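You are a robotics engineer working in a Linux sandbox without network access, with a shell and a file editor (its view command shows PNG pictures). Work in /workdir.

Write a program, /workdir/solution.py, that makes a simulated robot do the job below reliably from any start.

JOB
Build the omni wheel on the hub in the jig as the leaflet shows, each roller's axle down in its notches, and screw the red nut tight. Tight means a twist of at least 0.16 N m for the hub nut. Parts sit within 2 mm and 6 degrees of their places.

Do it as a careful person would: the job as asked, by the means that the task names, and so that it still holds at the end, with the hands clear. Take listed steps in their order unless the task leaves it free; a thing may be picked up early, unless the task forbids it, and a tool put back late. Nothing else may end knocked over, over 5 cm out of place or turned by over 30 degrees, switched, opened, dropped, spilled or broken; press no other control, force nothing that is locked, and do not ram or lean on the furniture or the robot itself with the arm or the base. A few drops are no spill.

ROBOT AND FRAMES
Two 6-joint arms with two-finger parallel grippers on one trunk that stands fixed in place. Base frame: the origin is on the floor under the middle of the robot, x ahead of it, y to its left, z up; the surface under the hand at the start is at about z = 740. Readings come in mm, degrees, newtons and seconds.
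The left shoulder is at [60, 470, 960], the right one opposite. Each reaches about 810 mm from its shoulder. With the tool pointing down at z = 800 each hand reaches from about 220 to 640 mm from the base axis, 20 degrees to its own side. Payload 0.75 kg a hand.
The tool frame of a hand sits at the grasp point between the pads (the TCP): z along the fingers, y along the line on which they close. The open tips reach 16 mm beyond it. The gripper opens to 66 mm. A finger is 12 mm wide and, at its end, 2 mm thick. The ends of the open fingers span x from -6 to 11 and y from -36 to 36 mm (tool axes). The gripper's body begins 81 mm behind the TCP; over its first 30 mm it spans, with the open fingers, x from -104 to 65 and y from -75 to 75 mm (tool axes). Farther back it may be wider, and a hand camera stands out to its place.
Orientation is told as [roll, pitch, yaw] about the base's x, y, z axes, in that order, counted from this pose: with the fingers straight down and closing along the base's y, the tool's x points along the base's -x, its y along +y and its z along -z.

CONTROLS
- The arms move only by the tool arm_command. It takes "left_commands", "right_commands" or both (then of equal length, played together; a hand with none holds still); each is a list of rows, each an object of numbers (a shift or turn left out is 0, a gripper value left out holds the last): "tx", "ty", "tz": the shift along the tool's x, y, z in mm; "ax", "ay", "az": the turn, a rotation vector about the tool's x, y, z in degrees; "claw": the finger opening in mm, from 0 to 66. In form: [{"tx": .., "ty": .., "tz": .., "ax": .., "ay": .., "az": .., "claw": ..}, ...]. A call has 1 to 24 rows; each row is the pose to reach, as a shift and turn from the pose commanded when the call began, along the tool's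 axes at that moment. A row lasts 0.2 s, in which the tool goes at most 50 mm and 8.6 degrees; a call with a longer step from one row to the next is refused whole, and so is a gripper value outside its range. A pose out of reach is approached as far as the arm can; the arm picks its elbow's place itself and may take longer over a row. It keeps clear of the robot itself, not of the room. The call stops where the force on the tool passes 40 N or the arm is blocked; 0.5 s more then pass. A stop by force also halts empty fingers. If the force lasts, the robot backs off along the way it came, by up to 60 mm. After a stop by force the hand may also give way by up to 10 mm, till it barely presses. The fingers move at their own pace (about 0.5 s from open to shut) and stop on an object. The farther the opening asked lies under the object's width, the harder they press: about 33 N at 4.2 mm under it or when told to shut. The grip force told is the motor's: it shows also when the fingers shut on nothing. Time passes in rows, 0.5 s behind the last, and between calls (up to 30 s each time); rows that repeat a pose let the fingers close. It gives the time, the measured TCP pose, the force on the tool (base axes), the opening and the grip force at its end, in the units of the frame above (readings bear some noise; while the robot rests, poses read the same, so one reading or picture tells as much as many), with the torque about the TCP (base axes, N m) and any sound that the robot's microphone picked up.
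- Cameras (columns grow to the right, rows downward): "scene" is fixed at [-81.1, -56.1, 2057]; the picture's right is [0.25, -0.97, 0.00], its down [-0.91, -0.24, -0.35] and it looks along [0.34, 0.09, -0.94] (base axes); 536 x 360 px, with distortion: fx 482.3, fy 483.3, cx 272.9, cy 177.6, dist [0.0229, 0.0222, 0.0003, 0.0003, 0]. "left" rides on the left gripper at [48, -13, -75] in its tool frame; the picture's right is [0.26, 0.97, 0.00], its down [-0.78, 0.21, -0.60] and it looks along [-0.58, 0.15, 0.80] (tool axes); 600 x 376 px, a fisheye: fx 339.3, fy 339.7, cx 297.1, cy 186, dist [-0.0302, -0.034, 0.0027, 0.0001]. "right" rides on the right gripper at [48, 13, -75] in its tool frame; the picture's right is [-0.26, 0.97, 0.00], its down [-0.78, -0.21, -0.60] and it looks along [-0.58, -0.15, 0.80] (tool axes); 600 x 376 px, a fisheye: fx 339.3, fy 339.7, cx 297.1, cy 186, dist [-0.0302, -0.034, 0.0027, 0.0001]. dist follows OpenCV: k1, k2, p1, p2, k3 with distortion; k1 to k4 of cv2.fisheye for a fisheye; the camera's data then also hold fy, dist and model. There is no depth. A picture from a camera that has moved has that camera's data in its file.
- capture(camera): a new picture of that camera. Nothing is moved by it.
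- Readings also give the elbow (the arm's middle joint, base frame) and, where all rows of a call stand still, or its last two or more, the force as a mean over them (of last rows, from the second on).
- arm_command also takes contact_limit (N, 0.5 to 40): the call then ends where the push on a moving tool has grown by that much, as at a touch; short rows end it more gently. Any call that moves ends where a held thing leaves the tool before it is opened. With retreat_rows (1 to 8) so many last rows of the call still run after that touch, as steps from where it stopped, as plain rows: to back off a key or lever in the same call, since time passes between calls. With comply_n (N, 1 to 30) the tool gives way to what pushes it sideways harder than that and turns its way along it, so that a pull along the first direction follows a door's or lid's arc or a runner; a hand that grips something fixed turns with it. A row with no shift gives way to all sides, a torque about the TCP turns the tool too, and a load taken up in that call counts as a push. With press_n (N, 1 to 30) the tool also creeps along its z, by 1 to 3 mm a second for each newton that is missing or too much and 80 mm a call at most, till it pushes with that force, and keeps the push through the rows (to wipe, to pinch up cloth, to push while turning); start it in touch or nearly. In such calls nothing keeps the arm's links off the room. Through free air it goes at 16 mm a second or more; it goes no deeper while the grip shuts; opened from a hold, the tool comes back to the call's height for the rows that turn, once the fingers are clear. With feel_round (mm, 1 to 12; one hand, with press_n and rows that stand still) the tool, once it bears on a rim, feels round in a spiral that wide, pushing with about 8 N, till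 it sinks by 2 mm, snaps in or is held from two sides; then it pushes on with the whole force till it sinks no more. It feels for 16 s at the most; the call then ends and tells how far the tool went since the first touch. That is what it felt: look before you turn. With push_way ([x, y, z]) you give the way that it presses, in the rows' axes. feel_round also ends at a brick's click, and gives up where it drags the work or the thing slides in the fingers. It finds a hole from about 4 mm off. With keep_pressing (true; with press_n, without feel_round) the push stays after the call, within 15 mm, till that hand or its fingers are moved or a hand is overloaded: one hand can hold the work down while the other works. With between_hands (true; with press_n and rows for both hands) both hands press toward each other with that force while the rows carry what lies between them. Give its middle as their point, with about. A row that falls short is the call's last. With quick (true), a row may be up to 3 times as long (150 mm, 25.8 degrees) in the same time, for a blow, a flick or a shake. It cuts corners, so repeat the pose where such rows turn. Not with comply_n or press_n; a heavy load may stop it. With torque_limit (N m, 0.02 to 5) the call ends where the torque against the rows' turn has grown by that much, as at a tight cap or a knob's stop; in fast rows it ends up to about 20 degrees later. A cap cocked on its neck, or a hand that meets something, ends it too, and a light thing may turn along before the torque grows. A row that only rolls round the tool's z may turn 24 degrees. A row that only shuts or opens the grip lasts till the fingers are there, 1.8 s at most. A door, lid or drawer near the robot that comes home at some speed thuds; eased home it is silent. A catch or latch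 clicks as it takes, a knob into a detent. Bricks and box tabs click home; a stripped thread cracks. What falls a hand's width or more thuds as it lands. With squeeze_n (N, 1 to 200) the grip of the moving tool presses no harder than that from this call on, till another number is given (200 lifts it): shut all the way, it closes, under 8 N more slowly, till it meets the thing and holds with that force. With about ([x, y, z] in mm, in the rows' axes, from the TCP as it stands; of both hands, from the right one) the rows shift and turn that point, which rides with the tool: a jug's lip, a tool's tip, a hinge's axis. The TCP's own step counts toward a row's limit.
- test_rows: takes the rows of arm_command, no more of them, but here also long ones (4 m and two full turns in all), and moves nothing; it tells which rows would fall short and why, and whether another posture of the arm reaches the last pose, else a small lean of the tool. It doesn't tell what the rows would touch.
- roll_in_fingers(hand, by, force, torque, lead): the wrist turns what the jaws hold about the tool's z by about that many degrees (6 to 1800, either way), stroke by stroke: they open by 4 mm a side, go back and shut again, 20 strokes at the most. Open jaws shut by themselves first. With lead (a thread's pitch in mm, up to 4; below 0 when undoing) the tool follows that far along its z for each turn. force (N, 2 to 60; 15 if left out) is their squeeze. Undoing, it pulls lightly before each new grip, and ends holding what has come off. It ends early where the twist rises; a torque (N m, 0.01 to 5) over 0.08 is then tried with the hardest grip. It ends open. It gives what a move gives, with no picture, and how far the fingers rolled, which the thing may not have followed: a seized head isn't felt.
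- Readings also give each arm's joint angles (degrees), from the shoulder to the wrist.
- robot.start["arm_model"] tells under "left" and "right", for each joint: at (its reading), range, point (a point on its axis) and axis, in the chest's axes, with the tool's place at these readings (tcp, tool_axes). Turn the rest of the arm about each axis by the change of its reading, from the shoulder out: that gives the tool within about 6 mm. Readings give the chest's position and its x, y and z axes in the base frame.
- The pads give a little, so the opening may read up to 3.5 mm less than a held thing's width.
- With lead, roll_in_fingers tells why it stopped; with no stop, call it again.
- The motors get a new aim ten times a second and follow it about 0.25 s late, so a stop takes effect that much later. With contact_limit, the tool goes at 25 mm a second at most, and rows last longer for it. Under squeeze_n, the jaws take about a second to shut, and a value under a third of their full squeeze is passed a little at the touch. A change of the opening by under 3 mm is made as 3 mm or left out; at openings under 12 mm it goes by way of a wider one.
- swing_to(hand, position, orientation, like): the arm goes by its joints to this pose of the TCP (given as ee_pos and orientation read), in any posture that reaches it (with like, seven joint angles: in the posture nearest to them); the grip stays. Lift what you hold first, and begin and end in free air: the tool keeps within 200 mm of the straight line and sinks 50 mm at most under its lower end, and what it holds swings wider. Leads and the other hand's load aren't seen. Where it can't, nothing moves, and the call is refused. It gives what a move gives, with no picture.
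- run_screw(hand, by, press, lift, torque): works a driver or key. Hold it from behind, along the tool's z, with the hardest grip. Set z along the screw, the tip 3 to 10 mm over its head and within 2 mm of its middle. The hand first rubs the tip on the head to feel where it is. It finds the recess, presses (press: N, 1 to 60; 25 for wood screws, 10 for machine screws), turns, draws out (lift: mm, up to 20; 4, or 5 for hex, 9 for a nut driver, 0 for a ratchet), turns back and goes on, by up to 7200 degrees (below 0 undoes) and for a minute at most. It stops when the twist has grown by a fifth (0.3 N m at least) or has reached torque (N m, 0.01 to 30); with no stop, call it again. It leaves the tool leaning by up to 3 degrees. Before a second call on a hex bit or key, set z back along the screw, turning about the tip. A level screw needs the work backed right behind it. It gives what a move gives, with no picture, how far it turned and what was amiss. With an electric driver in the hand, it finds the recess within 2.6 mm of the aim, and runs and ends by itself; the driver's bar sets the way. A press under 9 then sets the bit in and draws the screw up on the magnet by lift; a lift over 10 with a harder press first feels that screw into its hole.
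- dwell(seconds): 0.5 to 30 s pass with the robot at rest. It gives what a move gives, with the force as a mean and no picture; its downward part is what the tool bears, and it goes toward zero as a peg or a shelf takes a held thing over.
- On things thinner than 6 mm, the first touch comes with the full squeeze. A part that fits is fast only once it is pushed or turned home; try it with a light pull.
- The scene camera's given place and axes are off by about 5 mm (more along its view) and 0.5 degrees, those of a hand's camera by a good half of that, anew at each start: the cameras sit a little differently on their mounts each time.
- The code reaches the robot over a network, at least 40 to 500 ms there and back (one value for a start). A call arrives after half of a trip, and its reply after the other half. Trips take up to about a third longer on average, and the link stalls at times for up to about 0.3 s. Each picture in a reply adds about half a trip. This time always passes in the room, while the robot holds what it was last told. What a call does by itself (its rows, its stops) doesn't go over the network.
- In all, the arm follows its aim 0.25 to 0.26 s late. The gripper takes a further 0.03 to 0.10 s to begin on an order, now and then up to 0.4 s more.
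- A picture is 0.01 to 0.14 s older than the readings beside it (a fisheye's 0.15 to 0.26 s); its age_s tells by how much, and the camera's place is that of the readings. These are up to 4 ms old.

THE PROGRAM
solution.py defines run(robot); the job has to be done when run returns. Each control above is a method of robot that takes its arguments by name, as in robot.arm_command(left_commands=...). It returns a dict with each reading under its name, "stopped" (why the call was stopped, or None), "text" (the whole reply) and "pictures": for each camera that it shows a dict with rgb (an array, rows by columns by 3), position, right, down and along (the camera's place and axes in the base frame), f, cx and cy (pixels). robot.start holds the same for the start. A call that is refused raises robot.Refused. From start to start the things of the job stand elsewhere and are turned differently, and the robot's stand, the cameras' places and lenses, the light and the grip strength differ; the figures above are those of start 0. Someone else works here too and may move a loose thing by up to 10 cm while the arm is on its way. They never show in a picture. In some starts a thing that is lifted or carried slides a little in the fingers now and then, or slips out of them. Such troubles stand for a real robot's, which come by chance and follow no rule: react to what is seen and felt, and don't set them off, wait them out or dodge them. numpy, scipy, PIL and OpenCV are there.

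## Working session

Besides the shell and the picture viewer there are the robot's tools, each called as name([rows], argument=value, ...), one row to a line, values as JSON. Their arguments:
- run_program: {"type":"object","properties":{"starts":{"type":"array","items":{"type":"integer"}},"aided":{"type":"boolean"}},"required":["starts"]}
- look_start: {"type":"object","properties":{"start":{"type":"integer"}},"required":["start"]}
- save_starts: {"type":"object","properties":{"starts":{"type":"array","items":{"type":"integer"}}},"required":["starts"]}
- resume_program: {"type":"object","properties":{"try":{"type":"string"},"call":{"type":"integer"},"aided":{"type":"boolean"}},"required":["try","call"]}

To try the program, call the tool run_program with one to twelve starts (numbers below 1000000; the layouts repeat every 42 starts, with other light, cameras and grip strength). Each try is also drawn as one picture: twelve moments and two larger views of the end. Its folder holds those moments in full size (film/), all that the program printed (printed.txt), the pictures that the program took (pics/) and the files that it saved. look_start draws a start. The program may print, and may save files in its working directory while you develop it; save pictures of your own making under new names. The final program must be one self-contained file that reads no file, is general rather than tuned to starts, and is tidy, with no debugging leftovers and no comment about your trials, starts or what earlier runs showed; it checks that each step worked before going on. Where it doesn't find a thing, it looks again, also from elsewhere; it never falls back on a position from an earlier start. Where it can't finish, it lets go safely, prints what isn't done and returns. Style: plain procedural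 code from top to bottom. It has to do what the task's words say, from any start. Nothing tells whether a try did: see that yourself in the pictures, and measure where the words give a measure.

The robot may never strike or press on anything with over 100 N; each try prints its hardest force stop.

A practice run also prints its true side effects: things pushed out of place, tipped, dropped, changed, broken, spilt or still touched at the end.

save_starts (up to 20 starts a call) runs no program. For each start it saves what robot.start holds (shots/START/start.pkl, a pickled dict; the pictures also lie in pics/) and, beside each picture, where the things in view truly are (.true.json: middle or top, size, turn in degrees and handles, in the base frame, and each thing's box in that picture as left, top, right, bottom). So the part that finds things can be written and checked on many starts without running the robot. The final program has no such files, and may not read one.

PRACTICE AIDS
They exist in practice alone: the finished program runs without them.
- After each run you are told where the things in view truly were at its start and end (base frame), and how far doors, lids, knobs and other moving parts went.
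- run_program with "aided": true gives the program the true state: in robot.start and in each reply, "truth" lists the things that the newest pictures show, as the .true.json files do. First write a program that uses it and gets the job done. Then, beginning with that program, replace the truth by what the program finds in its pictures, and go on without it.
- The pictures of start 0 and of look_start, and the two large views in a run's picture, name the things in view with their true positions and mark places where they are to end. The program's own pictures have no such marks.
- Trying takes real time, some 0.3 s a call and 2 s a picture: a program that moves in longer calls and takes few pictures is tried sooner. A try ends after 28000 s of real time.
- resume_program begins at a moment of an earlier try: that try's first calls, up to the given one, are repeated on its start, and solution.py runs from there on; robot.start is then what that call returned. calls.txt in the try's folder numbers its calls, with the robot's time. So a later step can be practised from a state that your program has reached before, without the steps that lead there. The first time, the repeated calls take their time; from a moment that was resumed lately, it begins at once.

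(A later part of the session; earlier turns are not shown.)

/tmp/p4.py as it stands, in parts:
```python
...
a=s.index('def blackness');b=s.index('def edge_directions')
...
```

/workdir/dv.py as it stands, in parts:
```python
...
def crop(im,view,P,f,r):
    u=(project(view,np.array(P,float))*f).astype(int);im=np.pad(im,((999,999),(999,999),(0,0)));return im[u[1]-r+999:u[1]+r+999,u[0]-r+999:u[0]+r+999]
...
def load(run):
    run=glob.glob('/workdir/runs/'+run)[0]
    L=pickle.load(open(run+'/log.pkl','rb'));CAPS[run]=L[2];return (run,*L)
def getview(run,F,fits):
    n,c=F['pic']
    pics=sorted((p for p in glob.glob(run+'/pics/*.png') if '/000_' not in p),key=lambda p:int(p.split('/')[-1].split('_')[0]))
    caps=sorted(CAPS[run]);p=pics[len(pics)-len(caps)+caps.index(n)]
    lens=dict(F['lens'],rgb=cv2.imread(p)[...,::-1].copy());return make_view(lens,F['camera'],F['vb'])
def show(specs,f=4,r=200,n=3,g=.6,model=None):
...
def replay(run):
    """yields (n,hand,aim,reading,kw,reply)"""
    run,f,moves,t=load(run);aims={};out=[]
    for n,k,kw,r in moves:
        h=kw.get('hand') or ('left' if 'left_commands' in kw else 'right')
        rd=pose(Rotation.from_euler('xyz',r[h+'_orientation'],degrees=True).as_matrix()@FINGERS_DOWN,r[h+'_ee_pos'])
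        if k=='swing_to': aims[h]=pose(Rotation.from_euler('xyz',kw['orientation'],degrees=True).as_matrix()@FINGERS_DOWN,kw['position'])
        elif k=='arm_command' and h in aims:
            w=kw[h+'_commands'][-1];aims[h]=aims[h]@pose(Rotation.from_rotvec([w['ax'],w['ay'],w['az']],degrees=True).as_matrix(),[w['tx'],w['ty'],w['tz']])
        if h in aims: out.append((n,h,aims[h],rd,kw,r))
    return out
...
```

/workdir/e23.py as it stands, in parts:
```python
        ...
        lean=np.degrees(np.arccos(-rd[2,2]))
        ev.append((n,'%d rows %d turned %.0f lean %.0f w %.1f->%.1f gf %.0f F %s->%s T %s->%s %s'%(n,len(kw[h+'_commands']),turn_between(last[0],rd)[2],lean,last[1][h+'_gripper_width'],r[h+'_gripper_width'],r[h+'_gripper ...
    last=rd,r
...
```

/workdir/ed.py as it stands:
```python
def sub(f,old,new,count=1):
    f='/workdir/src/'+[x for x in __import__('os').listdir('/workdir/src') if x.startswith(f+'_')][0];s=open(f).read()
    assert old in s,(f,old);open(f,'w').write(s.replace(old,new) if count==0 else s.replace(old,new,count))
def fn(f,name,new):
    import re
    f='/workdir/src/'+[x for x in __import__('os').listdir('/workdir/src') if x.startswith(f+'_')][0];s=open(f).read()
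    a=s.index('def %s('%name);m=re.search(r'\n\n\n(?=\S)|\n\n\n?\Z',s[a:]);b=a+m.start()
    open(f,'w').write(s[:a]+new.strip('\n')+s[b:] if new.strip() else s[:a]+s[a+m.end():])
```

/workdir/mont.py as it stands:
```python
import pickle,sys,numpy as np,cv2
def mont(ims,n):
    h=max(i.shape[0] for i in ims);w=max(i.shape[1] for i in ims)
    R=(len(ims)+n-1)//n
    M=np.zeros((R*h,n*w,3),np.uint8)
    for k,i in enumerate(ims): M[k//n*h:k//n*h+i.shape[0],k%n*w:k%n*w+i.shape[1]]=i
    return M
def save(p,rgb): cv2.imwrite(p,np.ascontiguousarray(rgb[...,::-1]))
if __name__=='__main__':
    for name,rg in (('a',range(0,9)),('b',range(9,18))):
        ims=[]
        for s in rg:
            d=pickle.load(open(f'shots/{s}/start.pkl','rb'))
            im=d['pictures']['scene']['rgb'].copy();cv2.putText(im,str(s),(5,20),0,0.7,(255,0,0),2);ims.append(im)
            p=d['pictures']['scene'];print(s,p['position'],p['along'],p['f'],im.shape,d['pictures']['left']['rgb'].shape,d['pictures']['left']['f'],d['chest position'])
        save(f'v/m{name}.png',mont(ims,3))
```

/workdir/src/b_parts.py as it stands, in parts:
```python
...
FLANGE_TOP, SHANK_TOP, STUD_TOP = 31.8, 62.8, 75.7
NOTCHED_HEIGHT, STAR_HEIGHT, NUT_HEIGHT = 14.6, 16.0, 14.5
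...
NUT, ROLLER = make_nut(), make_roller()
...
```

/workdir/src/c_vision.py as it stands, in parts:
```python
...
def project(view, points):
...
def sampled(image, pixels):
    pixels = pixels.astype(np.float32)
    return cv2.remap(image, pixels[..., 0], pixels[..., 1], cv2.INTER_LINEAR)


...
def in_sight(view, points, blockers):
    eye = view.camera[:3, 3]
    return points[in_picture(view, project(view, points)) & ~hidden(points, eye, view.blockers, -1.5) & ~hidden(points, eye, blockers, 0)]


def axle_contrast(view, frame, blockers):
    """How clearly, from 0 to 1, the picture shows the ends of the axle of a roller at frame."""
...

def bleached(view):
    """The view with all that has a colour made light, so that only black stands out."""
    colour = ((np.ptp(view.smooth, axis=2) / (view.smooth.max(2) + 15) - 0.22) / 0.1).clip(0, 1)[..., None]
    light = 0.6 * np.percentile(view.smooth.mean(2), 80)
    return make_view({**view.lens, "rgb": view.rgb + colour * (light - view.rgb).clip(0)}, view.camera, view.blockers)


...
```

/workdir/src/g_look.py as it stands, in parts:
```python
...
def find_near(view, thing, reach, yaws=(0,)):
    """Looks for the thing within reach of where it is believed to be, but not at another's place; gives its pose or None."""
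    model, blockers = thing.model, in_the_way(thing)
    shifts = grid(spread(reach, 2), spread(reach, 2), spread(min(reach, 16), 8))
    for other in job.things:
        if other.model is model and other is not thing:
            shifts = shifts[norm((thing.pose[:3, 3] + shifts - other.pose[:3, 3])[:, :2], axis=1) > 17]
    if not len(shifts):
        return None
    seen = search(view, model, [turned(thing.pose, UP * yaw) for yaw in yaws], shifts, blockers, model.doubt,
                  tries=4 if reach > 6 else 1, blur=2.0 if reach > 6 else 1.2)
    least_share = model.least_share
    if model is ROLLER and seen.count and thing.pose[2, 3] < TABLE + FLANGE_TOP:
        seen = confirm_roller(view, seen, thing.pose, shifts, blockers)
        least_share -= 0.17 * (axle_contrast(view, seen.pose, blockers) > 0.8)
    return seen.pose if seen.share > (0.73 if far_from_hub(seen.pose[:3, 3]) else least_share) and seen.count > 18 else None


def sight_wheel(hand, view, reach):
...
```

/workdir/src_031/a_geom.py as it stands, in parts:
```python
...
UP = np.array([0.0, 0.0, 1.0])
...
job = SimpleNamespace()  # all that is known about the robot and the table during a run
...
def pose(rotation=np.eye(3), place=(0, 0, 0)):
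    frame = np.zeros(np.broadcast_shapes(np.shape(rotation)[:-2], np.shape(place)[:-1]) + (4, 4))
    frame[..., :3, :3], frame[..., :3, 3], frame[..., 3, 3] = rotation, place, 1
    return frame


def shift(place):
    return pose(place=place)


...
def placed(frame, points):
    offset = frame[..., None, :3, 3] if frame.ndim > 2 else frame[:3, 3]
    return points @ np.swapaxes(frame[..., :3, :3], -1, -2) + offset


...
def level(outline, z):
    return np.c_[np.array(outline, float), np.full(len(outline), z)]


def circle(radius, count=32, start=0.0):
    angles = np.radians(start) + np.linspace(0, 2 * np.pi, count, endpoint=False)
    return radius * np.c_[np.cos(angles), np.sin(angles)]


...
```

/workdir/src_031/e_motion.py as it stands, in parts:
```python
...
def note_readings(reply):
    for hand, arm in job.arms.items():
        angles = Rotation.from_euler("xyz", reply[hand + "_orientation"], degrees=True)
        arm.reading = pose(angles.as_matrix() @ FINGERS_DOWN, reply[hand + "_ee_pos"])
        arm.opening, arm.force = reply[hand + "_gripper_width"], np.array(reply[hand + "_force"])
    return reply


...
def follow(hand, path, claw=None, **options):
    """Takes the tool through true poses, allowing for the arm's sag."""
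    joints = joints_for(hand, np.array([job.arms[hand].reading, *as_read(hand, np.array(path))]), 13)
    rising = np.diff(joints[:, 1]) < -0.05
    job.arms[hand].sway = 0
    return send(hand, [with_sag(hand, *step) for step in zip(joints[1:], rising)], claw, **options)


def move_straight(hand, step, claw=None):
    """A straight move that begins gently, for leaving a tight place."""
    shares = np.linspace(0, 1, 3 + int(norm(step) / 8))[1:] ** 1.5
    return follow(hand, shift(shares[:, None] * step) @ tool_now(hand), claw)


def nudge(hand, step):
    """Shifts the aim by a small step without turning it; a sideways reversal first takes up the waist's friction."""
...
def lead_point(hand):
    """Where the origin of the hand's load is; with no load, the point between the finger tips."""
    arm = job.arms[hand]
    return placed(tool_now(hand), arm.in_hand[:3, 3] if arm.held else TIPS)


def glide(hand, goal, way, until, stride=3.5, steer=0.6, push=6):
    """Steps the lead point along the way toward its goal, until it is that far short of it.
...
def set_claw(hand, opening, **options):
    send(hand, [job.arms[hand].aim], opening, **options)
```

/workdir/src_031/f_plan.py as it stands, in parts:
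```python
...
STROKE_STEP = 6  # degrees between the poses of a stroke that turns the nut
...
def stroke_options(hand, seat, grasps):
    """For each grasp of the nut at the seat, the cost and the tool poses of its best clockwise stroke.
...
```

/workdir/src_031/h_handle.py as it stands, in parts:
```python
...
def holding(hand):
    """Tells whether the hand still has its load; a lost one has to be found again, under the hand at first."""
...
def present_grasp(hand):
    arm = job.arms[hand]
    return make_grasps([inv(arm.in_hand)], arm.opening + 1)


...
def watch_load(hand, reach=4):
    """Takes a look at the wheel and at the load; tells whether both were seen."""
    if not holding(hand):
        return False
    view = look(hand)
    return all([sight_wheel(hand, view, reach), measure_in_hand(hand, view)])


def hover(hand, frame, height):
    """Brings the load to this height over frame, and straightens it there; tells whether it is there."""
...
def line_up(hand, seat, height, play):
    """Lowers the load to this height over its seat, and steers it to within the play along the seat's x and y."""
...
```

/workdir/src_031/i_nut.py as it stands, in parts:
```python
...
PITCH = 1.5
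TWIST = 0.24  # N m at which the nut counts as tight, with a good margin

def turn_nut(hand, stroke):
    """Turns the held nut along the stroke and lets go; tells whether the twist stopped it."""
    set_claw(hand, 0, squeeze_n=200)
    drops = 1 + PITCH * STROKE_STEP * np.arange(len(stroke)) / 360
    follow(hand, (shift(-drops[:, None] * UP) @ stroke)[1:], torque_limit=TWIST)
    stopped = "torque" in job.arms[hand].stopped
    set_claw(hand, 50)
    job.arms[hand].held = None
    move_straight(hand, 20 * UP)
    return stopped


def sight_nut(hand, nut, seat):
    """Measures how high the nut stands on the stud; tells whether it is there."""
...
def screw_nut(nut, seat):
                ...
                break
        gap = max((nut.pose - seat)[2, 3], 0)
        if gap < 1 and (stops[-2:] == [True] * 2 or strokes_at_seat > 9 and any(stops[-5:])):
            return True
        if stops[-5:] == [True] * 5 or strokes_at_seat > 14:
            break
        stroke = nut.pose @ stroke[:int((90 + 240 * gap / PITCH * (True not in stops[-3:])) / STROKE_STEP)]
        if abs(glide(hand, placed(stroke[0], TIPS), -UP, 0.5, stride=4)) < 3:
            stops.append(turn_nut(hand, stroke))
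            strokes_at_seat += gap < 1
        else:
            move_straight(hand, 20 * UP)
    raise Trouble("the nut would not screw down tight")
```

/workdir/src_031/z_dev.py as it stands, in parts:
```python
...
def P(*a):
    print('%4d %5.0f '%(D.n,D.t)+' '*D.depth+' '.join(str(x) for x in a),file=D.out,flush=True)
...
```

```bash
cd /workdir && sed -n '957,966p' runs/034_start24/log.txt | cut -c1-170;  sed -n '1002,1200p' runs/034_start24/log.txt | grep -v "nudge\|travel" | cut -c1-150 | head -60; python3 - <<'E'
from dv import *
run,fits,moves,T=load('034_start24')
for k in sorted(T):
    if k>528: print(k,[(t['centre'],t['tilt']) for t in T[k] or [] if t['name']=='hub nut'],end=' ')
ims=[]
for k in (533,562,570,574,576,578,580,600):
    F=[F for F in fits if F['pic'][0]==k][-1];v=getview(run,F,fits)
    im=cv2.resize(((v.rgb/255.)**.7*255).astype(np.uint8),None,fx=2,fy=2,interpolation=cv2.INTER_CUBIC)
    ims.append(crop(im,v,F['guess'][:3,3],2,160).copy())
save('v/a.png',mont(ims,4))
E
```

```text
 555   650  -> True
 556   652   nudge [ 0.1 -0.2 -1.5] got [ 0.3 -0.1  0.1] F 1.8 off 
 557   652   nudge [ 0.  -0.1 -1.5] got [ 0.1 -0.3 -1.5] F 3.2 off 
 558   653   nudge [-0.  -0.  -1.5] got [ 0.1 -0.3 -1.6] F 2.7 off 
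 559   654   nudge [-0.1  0.1 -1.5] got [ 0.4 -0.6 -0.1] F 4.1 off 
 560   655   nudge [-0.3  0.4 -1.5] got [ 0.5  0.4 -1.5] F 3.6 off 
 561   656   nudge [-0.4  0.2 -1.5] got [ 0.   0.  -0.2] F 5.8 off 
 561   656  glide left [444.1  32.2 802.4] [-0. -0. -1.] 5.3 -> 10.7
 562   656  fit star plate #562 180 0.91 d [ 0.1  0.  -0.3] own [ 0.1  0.  -0.3] rot [ 0.1  0.1 -0. ]
 562   656  fit nut #562 80 0.71 d [ 0.4  0.1 -0.3] own [ 0.4  0.1 -0.3] rot [ 1.1 -1.6 -0. ]
 580   685  fit nut #580 65 0.60 d [-2.2 -1.7 -3.7] own [-0.  -2.7 -3.7] rot [-0.2  3.7 -0. ]
 580   685 -> False
 580   685 locate nut
 580   685  examine nut[441.  36. 797.] 50
 582   687   fit nut #582 83 0.73 d [ 0.3  0.  -1.7] own [ 0.2  0.2 -1.7] rot [-0.1 -0.3  0. ]
 582   687  -> True
 582   687 -> nut[442.  36. 797.]
 582   687 plan_move nut[442.  36. 797.] [.] -> plan(left 21.2 w32 <[444.1  32.2 802.4] y0.3 t0.1>)
 582   687 take nut[442.  36. 797.] plan(left 21.2 w32 <[444.1  32.2 802.4] y0.3 t0.1>)
 585   699  fit nut #585 77 0.68 d [-4.8 -2.8  2.1] own [0.  5.5 2.1] rot [ 0.9 -0.1 -0. ]
 587   701  fit nut #587 72 0.71 d [-0.2 -0.3 -0.8] own [-0.2  0.2 -0.8] rot [ 0.7  0.  -0. ]
 591   704  glide left [436.9  32.7 804. ] [ 0.3 -0.5 -0.8] 8 -> 8.1
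 594   707  glide left [436.9  32.7 804. ] [ 0.3 -0.5 -0.8] 0.3 -> -0.0
 595   709  set_claw left 0 -> None
 596   711   !! arm_command stopped in row 4 (left hand): the held thing left the tool; the commanded pose is now the measured one []
 597   711  move_straight left [ 0.  0. 25.] -> False
 597   711 -> False
 597   711 locate nut
 597   711  examine nut[437.  33. 740.] 50
 600   722   fit nut #600 0 0.00 d [0. 0. 0.] own [0. 0. 0.] rot [0. 0. 0.]
 600   722  -> False
 600   722  search_wheel nut
 602   724   seek_on_wheel left . nut[479.  32. 796.]
 602   724    fit star plate #602 163 0.88 d [-0.9  1.8 -3.8] own [-0.9  1.8 -3.8] rot [0.9 0.4 0.3]
 602   724    fit nut #602 50 0.57 d [-35.9   3.7  -0.6] own [-35.9   3.7  -0.6] rot [ 0.8 -0.6  0. ]
 602   724   -> False
 604   726   seek_on_wheel left . nut[426.  62. 796.]
 604   726    fit star plate #604 426 0.76 d [ 1.9 -1.5  3.9] own [ 1.9 -1.5  3.9] rot [-0.6 -0.7 -0.3]
 604   726    fit nut #604 73 0.61 d [ 13.3 -24.3   0.4] own [ 13.3 -24.3   0.4] rot [ 2.5  1.3 -0. ]
 604   726   -> False
 606   728   seek_on_wheel left . nut[427.   2. 796.]
 606   728    fit star plate #606 323 0.90 d [-1.9 -1.4 -0.3] own [-1.9 -1.4 -0.3] rot [-0.2  0.1  0.3]
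 606   728    fit nut #606 78 0.67 d [12.3 32.8  0.6] own [12.3 32.8  0.6] rot [ 0.7  1.9 -0. ]
 606   728   -> True
 606   728  -> nut[439.  35. 797.]
 606   728 -> nut[439.  35. 797.]
 606   728 plan_move nut[439.  35. 797.] [.] -> plan(left 5.7 w32 <[444.1  32.2 802.4] y0.3 t0.1>)
 606   728 take nut[439.  35. 797.] plan(left 5.7 w32 <[444.1  32.2 802.4] y0.3 t0.1>)
 608   731  fit nut #608 65 0.58 d [-1.2 -3.9 -0. ] own [ 0.2 -4.1  0. ] rot [-1.1  1.   0. ]
 608   731 -> False
 608   731 locate nut
 608   731  examine nut[439.  35. 797.] 50
 610   734   fit nut #610 79 0.72 d [ 2.7  1.7 -0.4] own [ 1.9  2.5 -0.4] rot [0.8 0.  0. ]
 610   734  -> True
 610   734 -> nut[442.  36. 797.]
 610   734 plan_move nut[442.  36. 797.] [.] -> plan(left 5.7 w32 <[444.1  32.2 802.4] y0.3 t0.1>)
 610   734 take nut[442.  36. 797.] plan(left 5.7 w32 <[444.1  32.2 802.4] y0.3 t0.1>)
 612   737  fit nut #612 68 0.61 d [-2.9  0.8 -2.1] own [-2.1 -2.1 -2.2] rot [0.7 3.  0. ]
 612   737 -> False
 612   737 locate nut
 612   737  examine nut[442.  36. 797.] 50
 614   739   fit nut #614 80 0.72 d [ 0.3  0.3 -1.6] own [-0.   0.4 -1.6] rot [ 0.1 -0.6  0. ]
 614   739  -> True
 614   739 -> nut[442.  37. 797.]
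 614   739 plan_move nut[442.  37. 797.] [.] -> plan(left 6.6 w32 <[444.1  32.2 802.4] y0.3 t0.1>)
 614   739 take nut[442.  37. 797.] plan(left 6.6 w32 <[444.1  32.2 802.4] y0.3 t0.1>)
 616   742  fit nut #616 60 0.53 d [-3.4  1.  -0.7] own [-2.6 -2.5 -0.8] rot [ 0.5  3.2 -0. ]
 616   742 -> False
 616   742 locate nut
 616   742  examine nut[442.  37. 797.] 50
533 [([363.0, -47.0, 747.0], 0)] 535 [([363.0, -47.0, 747.0], 0)] 545 [([363.0, -48.0, 769.0], 1)] 547 [([442.0, 31.0, 845.0], 3)] 549 [([438.0, 30.0, 831.0], 3)] 553 [([439.0, 30.0, 829.0], 3)] 555 [([439.0, 30.0, 828.0], 3)] 562 [([441.0, 29.0, 823.0], 3)] 570 [([468.0, -78.0, 747.0], 0)] 572 [([468.0, -78.0, 747.0], 0)] 574 [([468.0, -78.0, 747.0], 0)] 576 [([468.0, -78.0, 747.0], 0)] 578 [([468.0, -78.0, 747.0], 0)] 580 [([468.0, -78.0, 747.0], 0)] 582 [([468.0, -78.0, 747.0], 0)] 585 [([468.0, -78.0, 747.0], 0)] 587 [([468.0, -78.0, 747.0], 0)] 600 [([468.0, -78.0, 747.0], 0)] 602 [([468.0, -78.0, 747.0], 0)] 604 [([468.0, -78.0, 747.0], 0)] 606 [([468.0, -78.0, 747.0], 0)] 608 [([468.0, -78.0, 747.0], 0)] 610 [([468.0, -78.0, 747.0], 0)] 612 [([468.0, -78.0, 747.0], 0)] 614 [([468.0, -78.0, 747.0], 0)] 616 [([468.0, -78.0, 747.0], 0)] 618 [([468.0, -78.0, 747.0], 0)] 620 [([468.0, -78.0, 747.0], 0)] 622 [([468.0, -78.0, 747.0], 0)] 624 [([468.0, -78.0, 747.0], 0)] 626 [([468.0, -78.0, 747.0], 0)] 628 [([468.0, -78.0, 747.0], 0)] 630 [([468.0, -78.0, 747.0], 0)] 633 [([468.0, -78.0, 747.0], 0)] 635 [([468.0, -78.0, 747.0], 0)] 649 [([468.0, -78.0, 747.0], 0)] 651 [([468.0, -78.0, 747.0], 0)] 653 [([468.0, -78.0, 747.0], 0)] 655 [([468.0, -78.0, 747.0], 0)] 657 [([468.0, -78.0, 747.0], 0)] 659 [([468.0, -78.0, 747.0], 0)] 661 [([468.0, -78.0, 747.0], 0)] 
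```

View /workdir/v/a.png

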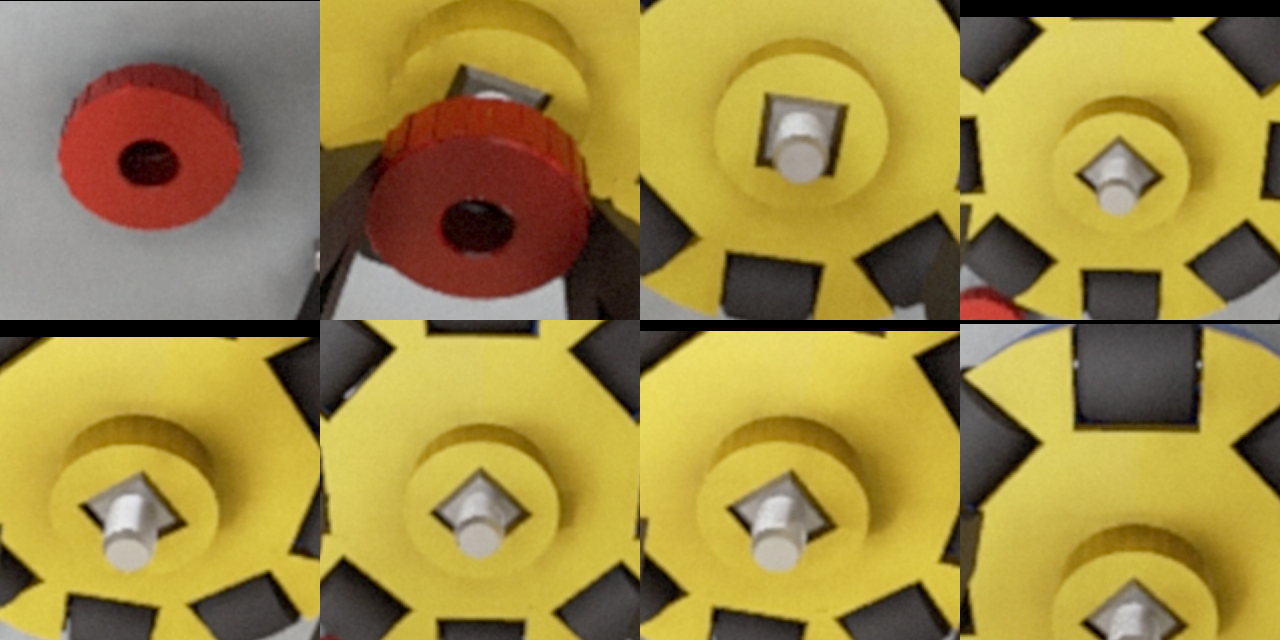

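```bash
cd /workdir && python3 - <<'E'
from dv import *
for n,h,aim,rd,kw,r in replay('034_start24'):
    if 555<n<570: print(n,h,len(kw.get(h+'_commands',[])),{k:v for k,v in kw.items() if 'commands' not in k and k not in('position','orientation')},'aim',aim[:3,3].round(1),'rd',rd[:3,3].round(1),'yaw %.0f'%np.degrees(np.arctan2(rd[1,0],rd[0,0])),'w',r[h+'_gripper_width'],r[h+'_gripper_force'],'F',r[h+'_force'],r['stopped'],r['time_s'],[l for l in r['text'].split('\n') if 'sound' in l or 'thud' in l])
E
for r in runs/028* runs/029* runs/03[1-4]*; do echo -n "${r:5} "; grep -A60 "start_nut" $r/log.txt | grep -E "glide.* 5.3 ->|sight_nut" | head -2 | sed -E 's/.*5.3 -> /short /; s/.*sight_nut (left|right) nut\[(.*)\] <\[(.*)\].*-> /\2 | \3 /' | tr '\n' ' '; echo; done
```

```text
556 left 1 {} aim [441.6  14.2 854.8] rd [437.   16.9 847.5] yaw -174 w 29.2 10.0 F [-5.2, 7.8, 1.8] None 651.5 []
557 left 1 {} aim [441.6  14.1 853.3] rd [437.1  16.6 846. ] yaw -174 w 29.2 10.2 F [-5.7, 8.5, 3.2] None 652.3 []
558 left 1 {} aim [441.6  14.1 851.8] rd [437.2  16.3 844.4] yaw -174 w 29.2 10.7 F [-5.0, 7.1, 2.7] None 653.1 []
559 left 1 {} aim [441.5  14.2 850.3] rd [437.6  15.7 844.3] yaw -174 w 29.2 9.3 F [-1.1, 1.1, 4.1] None 654.0 []
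560 left 1 {} aim [441.3  14.6 848.8] rd [438.1  16.1 842.8] yaw -174 w 29.2 9.7 F [-4.9, 6.9, 3.6] None 654.8 []
561 left 1 {} aim [440.8  14.8 847.3] rd [438.1  16.1 842.6] yaw -174 w 29.2 10.1 F [-4.4, 5.7, 5.8] None 655.6 []
563 left 1 {'squeeze_n': 200} aim [440.8  14.8 847.3] rd [438.2  16.1 842.5] yaw -174 w 28.9 25.1 F [-5.0, 6.7, 5.5] None 656.7 []
564 left 24 {'torque_limit': 0.24} aim [439.   15.6 843.8] rd [434.3  16.5 836.9] yaw 41 w 28.9 24.8 F [-14.1, 14.0, 0.9] None 662.5 []
565 left 2 {'torque_limit': 0.24} aim [438.9  15.9 843.7] rd [434.8  16.3 836.4] yaw 29 w 28.9 25.0 F [-14.7, 15.4, 1.6] None 663.5 []
566 left 1 {} aim [438.9  15.9 843.7] rd [436.   17.3 836. ] yaw 29 w 49.9 0.2 F [-1.0, -0.1, 2.3] None 664.6 []
567 left 4 {} aim [439.7  13.5 881.4] rd [435.8  17.4 853.2] yaw 29 w 49.9 0.1 F [1.2, -0.9, -5.9] None 666.0 []
568 left 24 {} aim [442.5  13.5 893.6] rd [440.6  17.7 869. ] yaw 168 w 49.9 0.1 F [17.1, -20.3, -1.2] None 671.8 []
569 left 4 {} aim [441.2  15.2 864.5] rd [440.6  17.  857.5] yaw 174 w 49.9 0.1 F [-2.7, 4.1, 1.9] None 673.2 []
028_start13 
028_start17 short 12.1 short 9.6 
028_start9 short 12.0 
029_start13 short 8.0 short 9.0 
029_start26 short 7.9 489. -23. 811. | 489.1 -22.8 802.4 True 
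029_start29 short 10.8 
029_start5 short 7.8 484. -20. 811. | 483.6 -20.  802.4 True 
029_start7 short 7.7 480.  27. 811. | 479.6  26.9 802.4 True 
029_start8 
031_start10 short 8.7 495. 149. 810. | 495.5 148.9 802.4 True 
031_start11 short 8.4 501.  26. 811. | 500.9  26.4 802.4 True 
031_start12 short 11.2 short 9.1 
031_start14 short 12.6 short 12.3 
031_start15 short 10.0 489.  89. 811. | 488.6  89.3 802.3 True 
031_start18 
031_start19 short 6.7 400. -32. 811. | 400.  -32.  802.5 True 
031_start8 
032_start18 short 8.8 388.  36. 811. | 387.8  36.4 802.4 True 
033_start8 short 8.5 401.  95. 810. | 400.5  94.7 802.4 True 
034_start20 short 9.3 501.  -4. 811. | 501.4  -4.1 802.4 True 
034_start21 short 10.8 short 8.0 
034_start22 short 5.1 474. -58. 811. | 474.4 -58.3 802.4 True 
034_start23 short 12.4 
034_start24 short 10.7 444.  32. 813. | 444.1  32.2 802.4 False 
034_start25 short 9.8 448. -62. 811. | 447.5 -62.4 802.4 True 
034_start28 short 6.8 491.  -8. 811. | 491.2  -7.7 802.4 True 
034_start30 short 8.2 497. -20. 811. | 497.  -20.2 802.4 True 
034_start31 short 9.0 short 11.6 
```

```bash
cd /workdir && python3 - <<'E'
from dv import *
run,f,moves,t=load('034_start24')
calls=[(n,k,kw) for n,k,kw,r in moves if 563<=n<=569]
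open('solution.py','w').write('''
def run(robot):
    for n,k,kw in %r:
        parts=[kw]
        r=getattr(robot,k)(**kw)
        r=robot.capture(camera="left")
        print(n,[(t['centre'],t['tilt']) for t in r['truth'] if t['name'] in('hub nut',)],r.get('left_gripper_width'))
'''%calls)
E
```

```text
(no output)
```

resume_program(try="034_start24", call=562, aided=true)

```text
start 24: the program ran to its end; ended at 674 s after 14 calls; force stops 0; side effects: none; picture: runs/035_start24/film.png
truly, at the start (base frame, mm): notched plate middle [341.0, -190.0, 747.0], turned -112.0 degrees; star plate middle [515.0, -181.0, 748.0], turned 136.0 degrees; rubber roller middle [560.0, 73.0, 752.0], turned -27.0 degrees; rubber roller middle [263.0, -63.0, 752.0], turned 168.0 degrees; rubber roller middle [528.0, 302.0, 752.0], turned 90.0 degrees; rubber roller middle [549.0, -60.0, 752.0], turned -64.0 degrees; rubber roller middle [324.0, 64.0, 752.0], turned 88.0 degrees; rubber roller middle [274.0, 84.0, 752.0], turned -173.0 degrees; rubber roller middle [548.0, 16.0, 752.0], turned -5.0 degrees; rubber roller middle [457.0, 102.0, 752.0], turned 27.0 degrees; hub nut middle [363.0, -47.0, 747.0], turned 88.0 degrees; wheel hub middle [440.0, 30.0, 782.0], turned -90.0 degrees; parts board middle [430.0, 205.0, 746.0], turned -90.0 degrees; leaflet middle [720.0, -42.0, 873.0], turned -93.0 degrees; red lead middle [393.0, -415.0, 743.0]; red plug middle [486.0, -391.0, 746.0], turned -90.0 degrees
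truly, at the end (base frame, mm): notched plate middle [441.0, 30.0, 779.0], turned -180.0 degrees; star plate middle [440.0, 30.0, 795.0], turned -180.0 degrees; rubber roller middle [440.0, 79.0, 784.0], turned -90.0 degrees; rubber roller middle [406.0, -6.0, 784.0], turned 45.0 degrees; rubber roller middle [405.0, 65.0, 784.0], turned -44.0 degrees; rubber roller middle [476.0, -5.0, 784.0], turned -45.0 degrees; rubber roller middle [476.0, 65.0, 784.0], turned 45.0 degrees; rubber roller middle [442.0, -20.0, 784.0], turned 90.0 degrees; rubber roller middle [390.0, 30.0, 784.0], turned 1.0 degrees; rubber roller middle [490.0, 30.0, 784.0], turned 0.0 degrees; hub nut middle [385.0, -225.0, 747.0], turned 80.0 degrees; wheel hub middle [440.0, 30.0, 782.0], turned -90.0 degrees; parts board middle [430.0, 205.0, 746.0], turned -90.0 degrees; leaflet middle [720.0, -42.0, 873.0], turned -93.0 degrees; black lead middle [388.0, -520.0, 743.0]; red lead middle [393.0, -415.0, 743.0]
563 [([441.0, 29.0, 823.0], 3)] None
564 [([436.0, 23.0, 824.0], 3)] None
565 [([436.0, 23.0, 824.0], 3)] None
566 [([369.0, -222.0, 753.0], 46)] None
567 [([385.0, -225.0, 747.0], 0)] None
568 [([385.0, -225.0, 747.0], 0)] None
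569 [([385.0, -225.0, 747.0], 0)] None
```

```bash
cd /workdir && python3 - <<'E'
exec(open('ed.py').read())
fn('i','turn_nut','''def turn_nut(hand, stroke):
    """Turns the nut along the stroke with the hardest grip; tells whether the twist stopped it."""
    set_claw(hand, 0, squeeze_n=200)
    drops = 1 + PITCH * STROKE_STEP * np.arange(len(stroke)) / 360
    follow(hand, (shift(-drops[:, None] * UP) @ stroke)[1:], torque_limit=TWIST)
    return "torque" in job.arms[hand].stopped


def release_nut(hand):
    set_claw(hand, 50)
    job.arms[hand].held = None
    move_straight(hand, 20 * UP)
''')
fn('i','start_nut','''def lower_nut(hand, seat, stud_top):
    """Lowers the nut over the stud, centring it under a light push; tells whether it seems to be on."""
    glide(hand, seat[:3, 3], -UP, stud_top - 8, stride=1.5, steer=0.4, push=2)
    for play in (0.6, 0.7, 0.9, 1.2):
        watch_load(hand)
        error = lead_point(hand) - seat[:3, 3]
        if not holding(hand) or norm(error[:2]) < play and error[2] < stud_top - 1.5:
            return holding(hand)
        nudge(hand, error * (-1, -1, 0) - UP)
    return False


def start_nut(nut, plan):
    """Sets the nut on the stud and gives it a first turn, in which it strays unless it is on; tells whether it is."""
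    hand, seat = plan.hand, plan.seat.pose
    arm = job.arms[hand]
    stud_top = job.hub.pose[2, 3] + STUD_TOP - seat[2, 3]
    arm.turn, arm.offset = arm.at_wheel
    for _ in range(4):
        options = stroke_options(hand, shift(UP * (stud_top - 3.5)) @ seat, present_grasp(hand))
        if not (holding(hand) and np.isfinite(options.costs[0])):
            return False
        stroke = options.tools[0]
        if hover(hand, stroke[0] @ arm.in_hand, 16) and line_up(hand, seat, stud_top + 2, (0.8, 0.8)):
            if lower_nut(hand, seat, stud_top):
                turn_nut(hand, stroke)
                if not (watch_load(hand, 16) and norm((nut.pose - seat)[:2, 3]) > 2.5):
                    nut.pose = shift(UP * (stud_top - 4.5)) @ seat
                    release_nut(hand)
                    return True
            move_straight(hand, 18 * UP)
    return False
''')
sub('i','''            stops.append(turn_nut(hand, stroke))
            strokes_at_seat += gap < 1
        else:
            move_straight(hand, 20 * UP)
''','''            stops.append(turn_nut(hand, stroke))
            strokes_at_seat += gap < 1
        release_nut(hand)
''')
sub('c','''def bleached(view):''','''def looks_red(view, frame, blockers):
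    """Tells whether the top of a nut at frame is red in the picture."""
    points = in_sight(view, placed(frame, level(circle(11, 16), NUT_HEIGHT)), blockers)
    if not len(points):
        return False
    red, green, _ = np.median(sampled(view.smooth, project(view, points[None]))[0], 0)
    return red > 1.6 * green


def bleached(view):''')
sub('g','''        least_share -= 0.17 * (axle_contrast(view, seen.pose, blockers) > 0.8)
''','''        least_share -= 0.17 * (axle_contrast(view, seen.pose, blockers) > 0.8)
    if model is NUT and not looks_red(view, seen.pose, blockers):
        return None
''')
E
python3 - <<'E'
from dv import *
rows=[]
for r in sorted(glob.glob('runs/02[89]*')+glob.glob('runs/03[1-4]*')):
    run,fits,moves,truth=load(r[5:]);o=[]
    for F in [F for F in fits if F['model']=='nut' and F['doubt'][0]==15 and F['count']>18][:5]:
        v=getview(run,F,fits);P=in_sight(v,placed(F['pose'],level(circle(11,16),NUT_HEIGHT)),F['blockers'])
        if len(P): c=np.median(sampled(v.smooth,project(v,P[None]))[0],0);o.append('%.1f(%.2f)'%(c[0]/c[1],F['share']))
    print(r[5:],*o)
E
for s in "28 285 322" "30 380 394" "31 440 462"; do set -- $s; echo == $1; awk -v a=$2 -v b=$3 '$1>=a && $1<=b' runs/034_start$1/log.txt | grep -v "fit notched\|fit star" | cut -c1-150; done
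```

```text
028_start13 5.8(0.90)
028_start17 4.2(0.93) 5.9(0.79) 5.4(0.83)
028_start9 5.2(0.87) 5.9(0.88) 5.6(0.83)
029_start13 5.7(0.95) 6.0(0.91) 6.4(0.88) 6.7(0.88)
029_start26 1.3(0.90) 4.9(0.89) 5.1(0.83)
029_start29 5.1(0.94) 4.6(0.92) 4.3(0.84)
029_start5 6.0(0.87) 2.8(0.87)
029_start7 6.3(0.89) 4.1(0.87) 4.6(0.82)
029_start8 4.3(0.86)
031_start10 5.4(0.90) 5.9(0.90)
031_start11 6.5(0.93) 4.9(0.88)
031_start12 4.9(0.98) 4.8(0.88) 4.6(0.88)
031_start14 7.2(0.89) 7.5(0.91) 6.1(0.91) 7.4(0.92)
031_start15 6.2(0.87) 7.6(0.84)
031_start18 4.8(0.90)
031_start19 4.7(0.86) 4.9(0.82)
031_start8 4.2(0.92)
032_start18 5.9(0.93)
033_start8 9.5(0.75) 8.0(0.81)
034_start20 5.3(0.87) 4.8(0.84)
034_start21 6.8(0.89) 5.2(0.78)
034_start22 4.8(0.95) 3.3(0.81)
034_start23 2.2(0.91) 6.8(0.85)
034_start24 4.5(0.93) 4.9(0.88) 4.5(0.88) 1.2(0.67) 1.2(0.54)
034_start25 5.5(0.93) 6.2(0.90) 6.5(0.84)
034_start28 5.6(0.85) 3.1(0.87) 3.5(0.87)
034_start30 5.2(0.90) 3.6(0.90) 4.1(0.87)
034_start31 4.1(0.88) 5.1(0.88)
== 28
 285   374    nudge [ 0.4  1.3 -4. ] got [ 0.5  1.8 -4.6] F 2.0 off [-1.2 -1.2 21.3]
 286   375    nudge [ 0.9  0.8 -4. ] got [ 0.7  0.7 -3.8] F 2.2 off [-0.5 -0.5 17.5]
 287   376    nudge [ 0.2  0.2 -1. ] got [ 0.5  0.1 -0.5] F 2.2 off [ 0.  -0.4 17. ]
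 287   376   glide right [541.3  -7.6 783.3] [-0. -0. -1.] 16.5 -> 17.0
 288   376   fit roller #288 38 0.59 d [-0.7  1.2  6.1] own [ 0.2 -1.1  6.1] rot [-0.8  0.   0.1]
 289   377   nudge [ 0.1  1.4 -0.7] got [ 1.8  3.  -1.5] F 1.6 off [ 1.7  1.  15.3]
 290   377   fit roller #290 39 0.61 d [-0.2  0.2  0.4] own [ 0.1 -0.1  0.4] rot [-0.5 -0.  -0.2]
 291   378   nudge [-1.3  0.2  0.3] got [-0.1  1.4 -0. ] F 2.7 off [ 1.8  1.1 15. ]
 292   378   fit roller #292 37 0.58 d [-0.2  0.2  0.8] own [ 0.2 -0.2  0.8] rot [-0.9 -0.  -0.2]
 293   379   nudge [-1.3  0.1  0.5] got [-2.3  0.9 -5. ] F -0.8 off [-0.4  0.7  9.7]
 294   379   fit roller #294 36 0.56 d [-0.4  0.6  3.4] own [ 0.2 -0.6  3.4] rot [-0.7  0.  -0. ]
 294   379  -> True
 295   380   nudge [-0.1  0.2 -1. ] got [-0.9  1.5 -2.5] F -1.7 off [-0.7  1.   8.1]
 295   380  glide right [541.3  -7.6 783.3] [-0. -0. -1.] 9.5 -> 8.1
 296   380  fit roller #296 35 0.55 d [-0.5  0.7  4.3] own [ 0.1 -0.6  4.3] rot [0.1 0.  0.2]
 297   381   nudge [ 0.9 -0.1 -3. ] got [0.5 1.8 0.8] F 0.4 off [-1.7  1.9 11.1]
 298   382   nudge [ 0.7 -0.8 -3. ] got [1.2 1.1 2.1] F 2.9 off [-0.5  3.  13.3]
 299   382   nudge [0. 0. 9.] got [-0.3  0.3  4.2] F 0.0 off [-0.8  3.3 17.4]
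 299   382  glide right [541.3  -7.6 783.3] [-0. -0. -1.] 2 -> 17.4
 300   382  fit roller #300 38 0.59 d [ 0.3 -0.6 -4.1] own [-0.   0.6 -4.1] rot [-0.5 -0.  -0.2]
 301   384  move_straight right [ 0.   0.  17.9] -> True
 301   384  hover right <[541.3  -7.6 783.3] y-179.8 t10.1> 28
 302   386   travel right <[539.8 -15.3 831. ] y94.4 t25.4> err [ 1.4 -1.9 -6.5] [-0.5  0.4  0. ] j [ 40.  69.  34.  11.  56. 123.] True
 303   386   fit roller #303 41 0.64 d [-0.2  0.2  0.7] own [ 0.1 -0.2  0.7] rot [-1.  -0.  -0.2]
 304   388   travel right <[539.8 -15.3 819. ] y94.4 t25.4> err [ 1.2 -1.4  0.6] [ 0.  -0.  -0.1] j [ 40.  68.  36.  12.  54. 122.] True
 305   388   fit roller #305 38 0.59 d [-0.1  0.2  0.5] own [ 0.  -0.2  0.5] rot [-1.  -0.  -0.2]
 305   388  -> True
 305   388  line_up right <[541.3  -7.6 783.3] y0.2 t0.1> 15.5 [1.6 0.7]
 306   389    nudge [-1.2  2.  -4. ] got [-2.8  2.5 -8.2] F 2.6 off [-1.2 -0.5 20.3]
 307   390    nudge [ 0.8  0.3 -3.8] got [-0.2  0.  -3.4] F 2.6 off [-1.4 -0.5 16.9]
 307   390   glide right [541.3  -7.6 783.3] [-0. -0. -1.] 16.5 -> 16.9
 308   390   fit roller #308 35 0.55 d [-1.   1.2  6.1] own [ 0.  -1.2  6.2] rot [-0.8  0.  -0. ]
 309   391   nudge [ 1.8  0.4 -4.4] got [ 1.8  2.8 -2.7] F 3.7 off [-0.8  2.2 20.2]
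 310   391   fit roller #310 37 0.58 d [ 0.5 -0.5 -2.6] own [-0.   0.5 -2.7] rot [-0.3  0.  -0.2]
 311   392   nudge [ 0.7 -0.  -1.6] got [ 0.4  1.8 -3.7] F 2.4 off [-0.6  1.8 14.5]
 312   392   fit roller #312 37 0.58 d [ 0.2 -0.3 -1.4] own [ 0.1  0.3 -1.4] rot [-0.   0.  -0.3]
 312   392  -> True
 313   393   nudge [-0.1 -0.1 -3. ] got [ 0.7  1.9 -1.1] F 3.3 off [ 1.   2.2 11.5]
 314   394   nudge [-0.2 -0.7 -2. ] got [-0.7 -0.6 -3.8] F 3.8 off [0.2 1.6 7.7]
 314   394  glide right [541.3  -7.6 783.3] [-0. -0. -1.] 9.5 -> 7.7
 315   394  fit roller #315 38 0.59 d [-0.2  0.3  1.5] own [-0.  -0.3  1.5] rot [-0.2  0.   0.1]
 316   395   nudge [-0.  -0.2 -3. ] got [0.9 2.4 0.4] F 3.5 off [1.  2.9 9.8]
 317   396   nudge [-0.3 -1.  -3. ] got [ 0.3  0.3 -2.2] F 5.3 off [1.3 3.3 7.6]
 318   397   nudge [-0.2 -1.  -3. ] got [-0.1  0.  -1. ] F 7.3 off [1.3 3.3 6.7]
 319   397   nudge [0.  0.  6.4] got [-0.5 -0.4 -0.4] F 0.1 off [0.7 2.9 6.3]
 319   397  glide right [541.3  -7.6 783.3] [-0. -0. -1.] 2 -> 6.3
 320   397  fit roller #320 40 0.62 d [ 0.6 -0.3 -2.4] own [-0.   0.4 -2.4] rot [-0.5 -0.  -0.1]
 321   399  move_straight right [ 0.   0.  24.5] -> True
 321   399 -> False
 321   399 put_down right None
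== 30
 380   488   fit roller #380 62 1.00 d [ 0.4  0.1 -0.3] own [ 0.3 -0.2 -0.3] rot [ 0.2 -0.  -5.5]
 380   488  -> True
 380   488 -> roller[314. 204. 752.]
 380   488 plan_move roller[314. 204. 752.] [3] -> plan(left 7.5 w24 <[547.1 -20.7 783.4] y-0.6 t0.1>)
 380   488 take roller[314. 204. 752.] plan(left 7.5 w24 <[547.1 -20.7 783.4] y-0.6 t0.1>)
 381   492  travel left <[331.6 185.3 791.8] y132.5 t30.2> err [-0.6  2.7 -0.5] [0.3 0.4 0.1] j [-49.  54.  72.   4.  85.   1.] True
 382   492  fit roller #382 60 0.97 d [1.8 0.1 1.7] own [-1.4  1.1  1.7] rot [1.5 0.  1.1]
 383   493   nudge [-1.3  1.8 -5.6] got [ 1.3 -1.4 -4.6] F 2.9 off 
 384   493   nudge [-2.8  3.4 -4.5] got [-3.1  3.5 -5.1] F 2.0 off 
 385   494   nudge [-2.2  2.6 -5. ] got [-1.9  2.3 -4.7] F 4.1 off 
 386   495   nudge [-2.2  2.4 -5. ] got [-1.5  1.7 -3.8] F 3.8 off 
 387   496   nudge [-1.8  1.9 -4.1] got [-2.   2.3 -4.2] F 2.6 off 
 387   496  glide left [314.1 206.4 749.1] [-0.3  0.3 -0.9] 8 -> 7.7
 388   496   nudge [-1.   1.  -2.6] got [-1.1  1.1 -2.5] F 2.6 off 
 389   497   nudge [-1.   1.  -2.7] got [-1.4  1.5 -2.7] F 3.5 off 
 390   498   nudge [-0.3  0.2 -1.1] got [-0.4  0.3 -1.5] F 4.0 off 
 390   498  glide left [314.1 206.4 749.1] [-0.3  0.3 -0.9] 0.3 -> -0.1
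 391   500  set_claw left 0 -> None
 392   502  move_straight left [ 0.  0. 25.] -> True
 393   502  fit roller #393 41 0.64 d [-1.1  1.2  0.9] own [-0.1 -1.6  1. ] rot [-0.9 -0.  -0.7]
 393   502 -> True
 393   502 seat_roller roller[316. 205. 777.] plan(left 7.5 w24 <[547.1 -20.7 783.4] y-0.6 t0.1>)
 393   502 -> False
 393   502 put_down left None
 394   506  travel left <[326.3  44.9 776. ] y53.8 t30.8> err [-2.8  2.5 -1.2] [0.2 0.5 0.3] j [-70.  65.  53.  29.  81.  51.] True
== 31
 440   498   nudge [ 1.  -0.2 -1.9] got [ 1.1  0.7 -2. ] F 4.2 off 
 440   498  glide right [ 501.1 -256.5  749.2] [ 0.2 -0.2 -0.9] 0.3 -> 0.4
 441   499  set_claw right 0 -> None
 442   501  move_straight right [ 0.  0. 25.] -> True
 443   501 -> True
 443   501 seat_plate star plate[ 504. -255.  765.] plan(right 2.8 w34 <[427.3  25.9 786.4] y0.4 t0.1>)
 444   505  travel right <[425.6  23.  851.4] y-119.7 t20.9> err [-1.8 -2.3 -1.9] [-0.8  0.3 -0.2] j [ 53.  61.  42.  -1.  58. -10.] True
 446   506   nudge [ 0.1  1.3 -3.5] got [-1.   0.2 -4.2] F 1.0 off 
 447   507   nudge [ 0.5  0.9 -3.5] got [-0.3  1.4 -4.2] F 0.9 off 
 448   508   nudge [ 1.1  0.5 -3.5] got [ 0.1  0.2 -4. ] F 2.0 off 
 449   509   nudge [ 1.1  0.5 -3.5] got [ 1.   0.8 -4.5] F 2.0 off 
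 450   509   nudge [ 0.6  0.2 -3.5] got [ 0.2  0.4 -2.6] F 1.3 off 
 451   510   nudge [ 0.5 -0.  -1.6] got [ 1.2  0.2 -0.5] F 1.9 off 
 452   511   nudge [-0.3 -0.2 -1.1] got [ 0.2  0.2 -0.3] F 2.5 off 
 453   512   nudge [-0.3 -0.1 -0.8] got [ 0.3 -0.1 -1.3] F 1.5 off 
 453   512  glide right [427.3  25.9 786.4] [-0. -0. -1.] 16.9 -> 16.4
 454   512   nudge [-0.  -0.  -3.5] got [-0.1  1.8 -0.3] F 5.2 off 
 455   513   nudge [-0.  -0.  -3.5] got [ 0.2  1.  -0.6] F 8.8 off 
 456   514   nudge [-0.  -0.  -3.5] got [ 0.1  0.2 -0.5] F 9.4 off 
 457   515   nudge [-0.  -0.  -3.5] got [ 0.6  0.7 -1.2] F 11.5 off 
 458   516   nudge [-0.  -0.  -3.5] got [ 1.   0.7 -0.6] F 14.1 off 
 459   516   nudge [-0.  -0.  -3.5] got [ 0.2  0.7 -0.6] F 15.8 off 
 460   517   nudge [ 0.   0.  17.3] got [-1.6 -2.8 -1.2] F 1.7 off 
 460   517  glide right [427.3  25.9 786.4] [-0. -0. -1.] 0.5 -> 11.4
 461   519  move_straight right [ 0.  0. 29.] -> True
 461   519 -> False
 461   519 put_down right None
 462   522  travel right <[ 511.1 -107.7  782.6] y-150.2 t20.9> err [0.8 1.3 1.1] [ 0.2 -0.2  0.1] j [ 40.  60.  60. -11.  40.  15.] True
```

```bash
cd /workdir && python3 - <<'E'
from dv import *
run,fits,moves,truth=load('029_start26');k=[F for F in fits if F['model']=='nut' and F['doubt'][0]==15 and F['count']>18][0]['pic'][0]
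run,fits,moves,truth=load('034_start28')
print([n for n in truth if 275<n<322])
for n in (283,288,290,294,296,300,305,308): print(n,[t['centre'] for t in truth.get(n) or [] if t['name']=='rubber roller' and t['centre'][2]>786])
show([('029_start26',k),('034_start28',305),('034_start28',308),('034_start28',288),('034_start28',296),('034_start28',300)],f=4,r=200,n=3)
E
```

```text
[280, 282, 284, 288, 290, 292, 294, 296, 300, 303, 305, 308, 310, 312, 315, 320]
283 []
288 [[540.0, -20.0, 798.0]]
290 [[542.0, -19.0, 797.0]]
294 [[539.0, -20.0, 790.0]]
296 [[538.0, -20.0, 788.0]]
300 [[539.0, -18.0, 795.0]]
305 [[542.0, -22.0, 810.0]]
308 [[539.0, -21.0, 798.0]]
```

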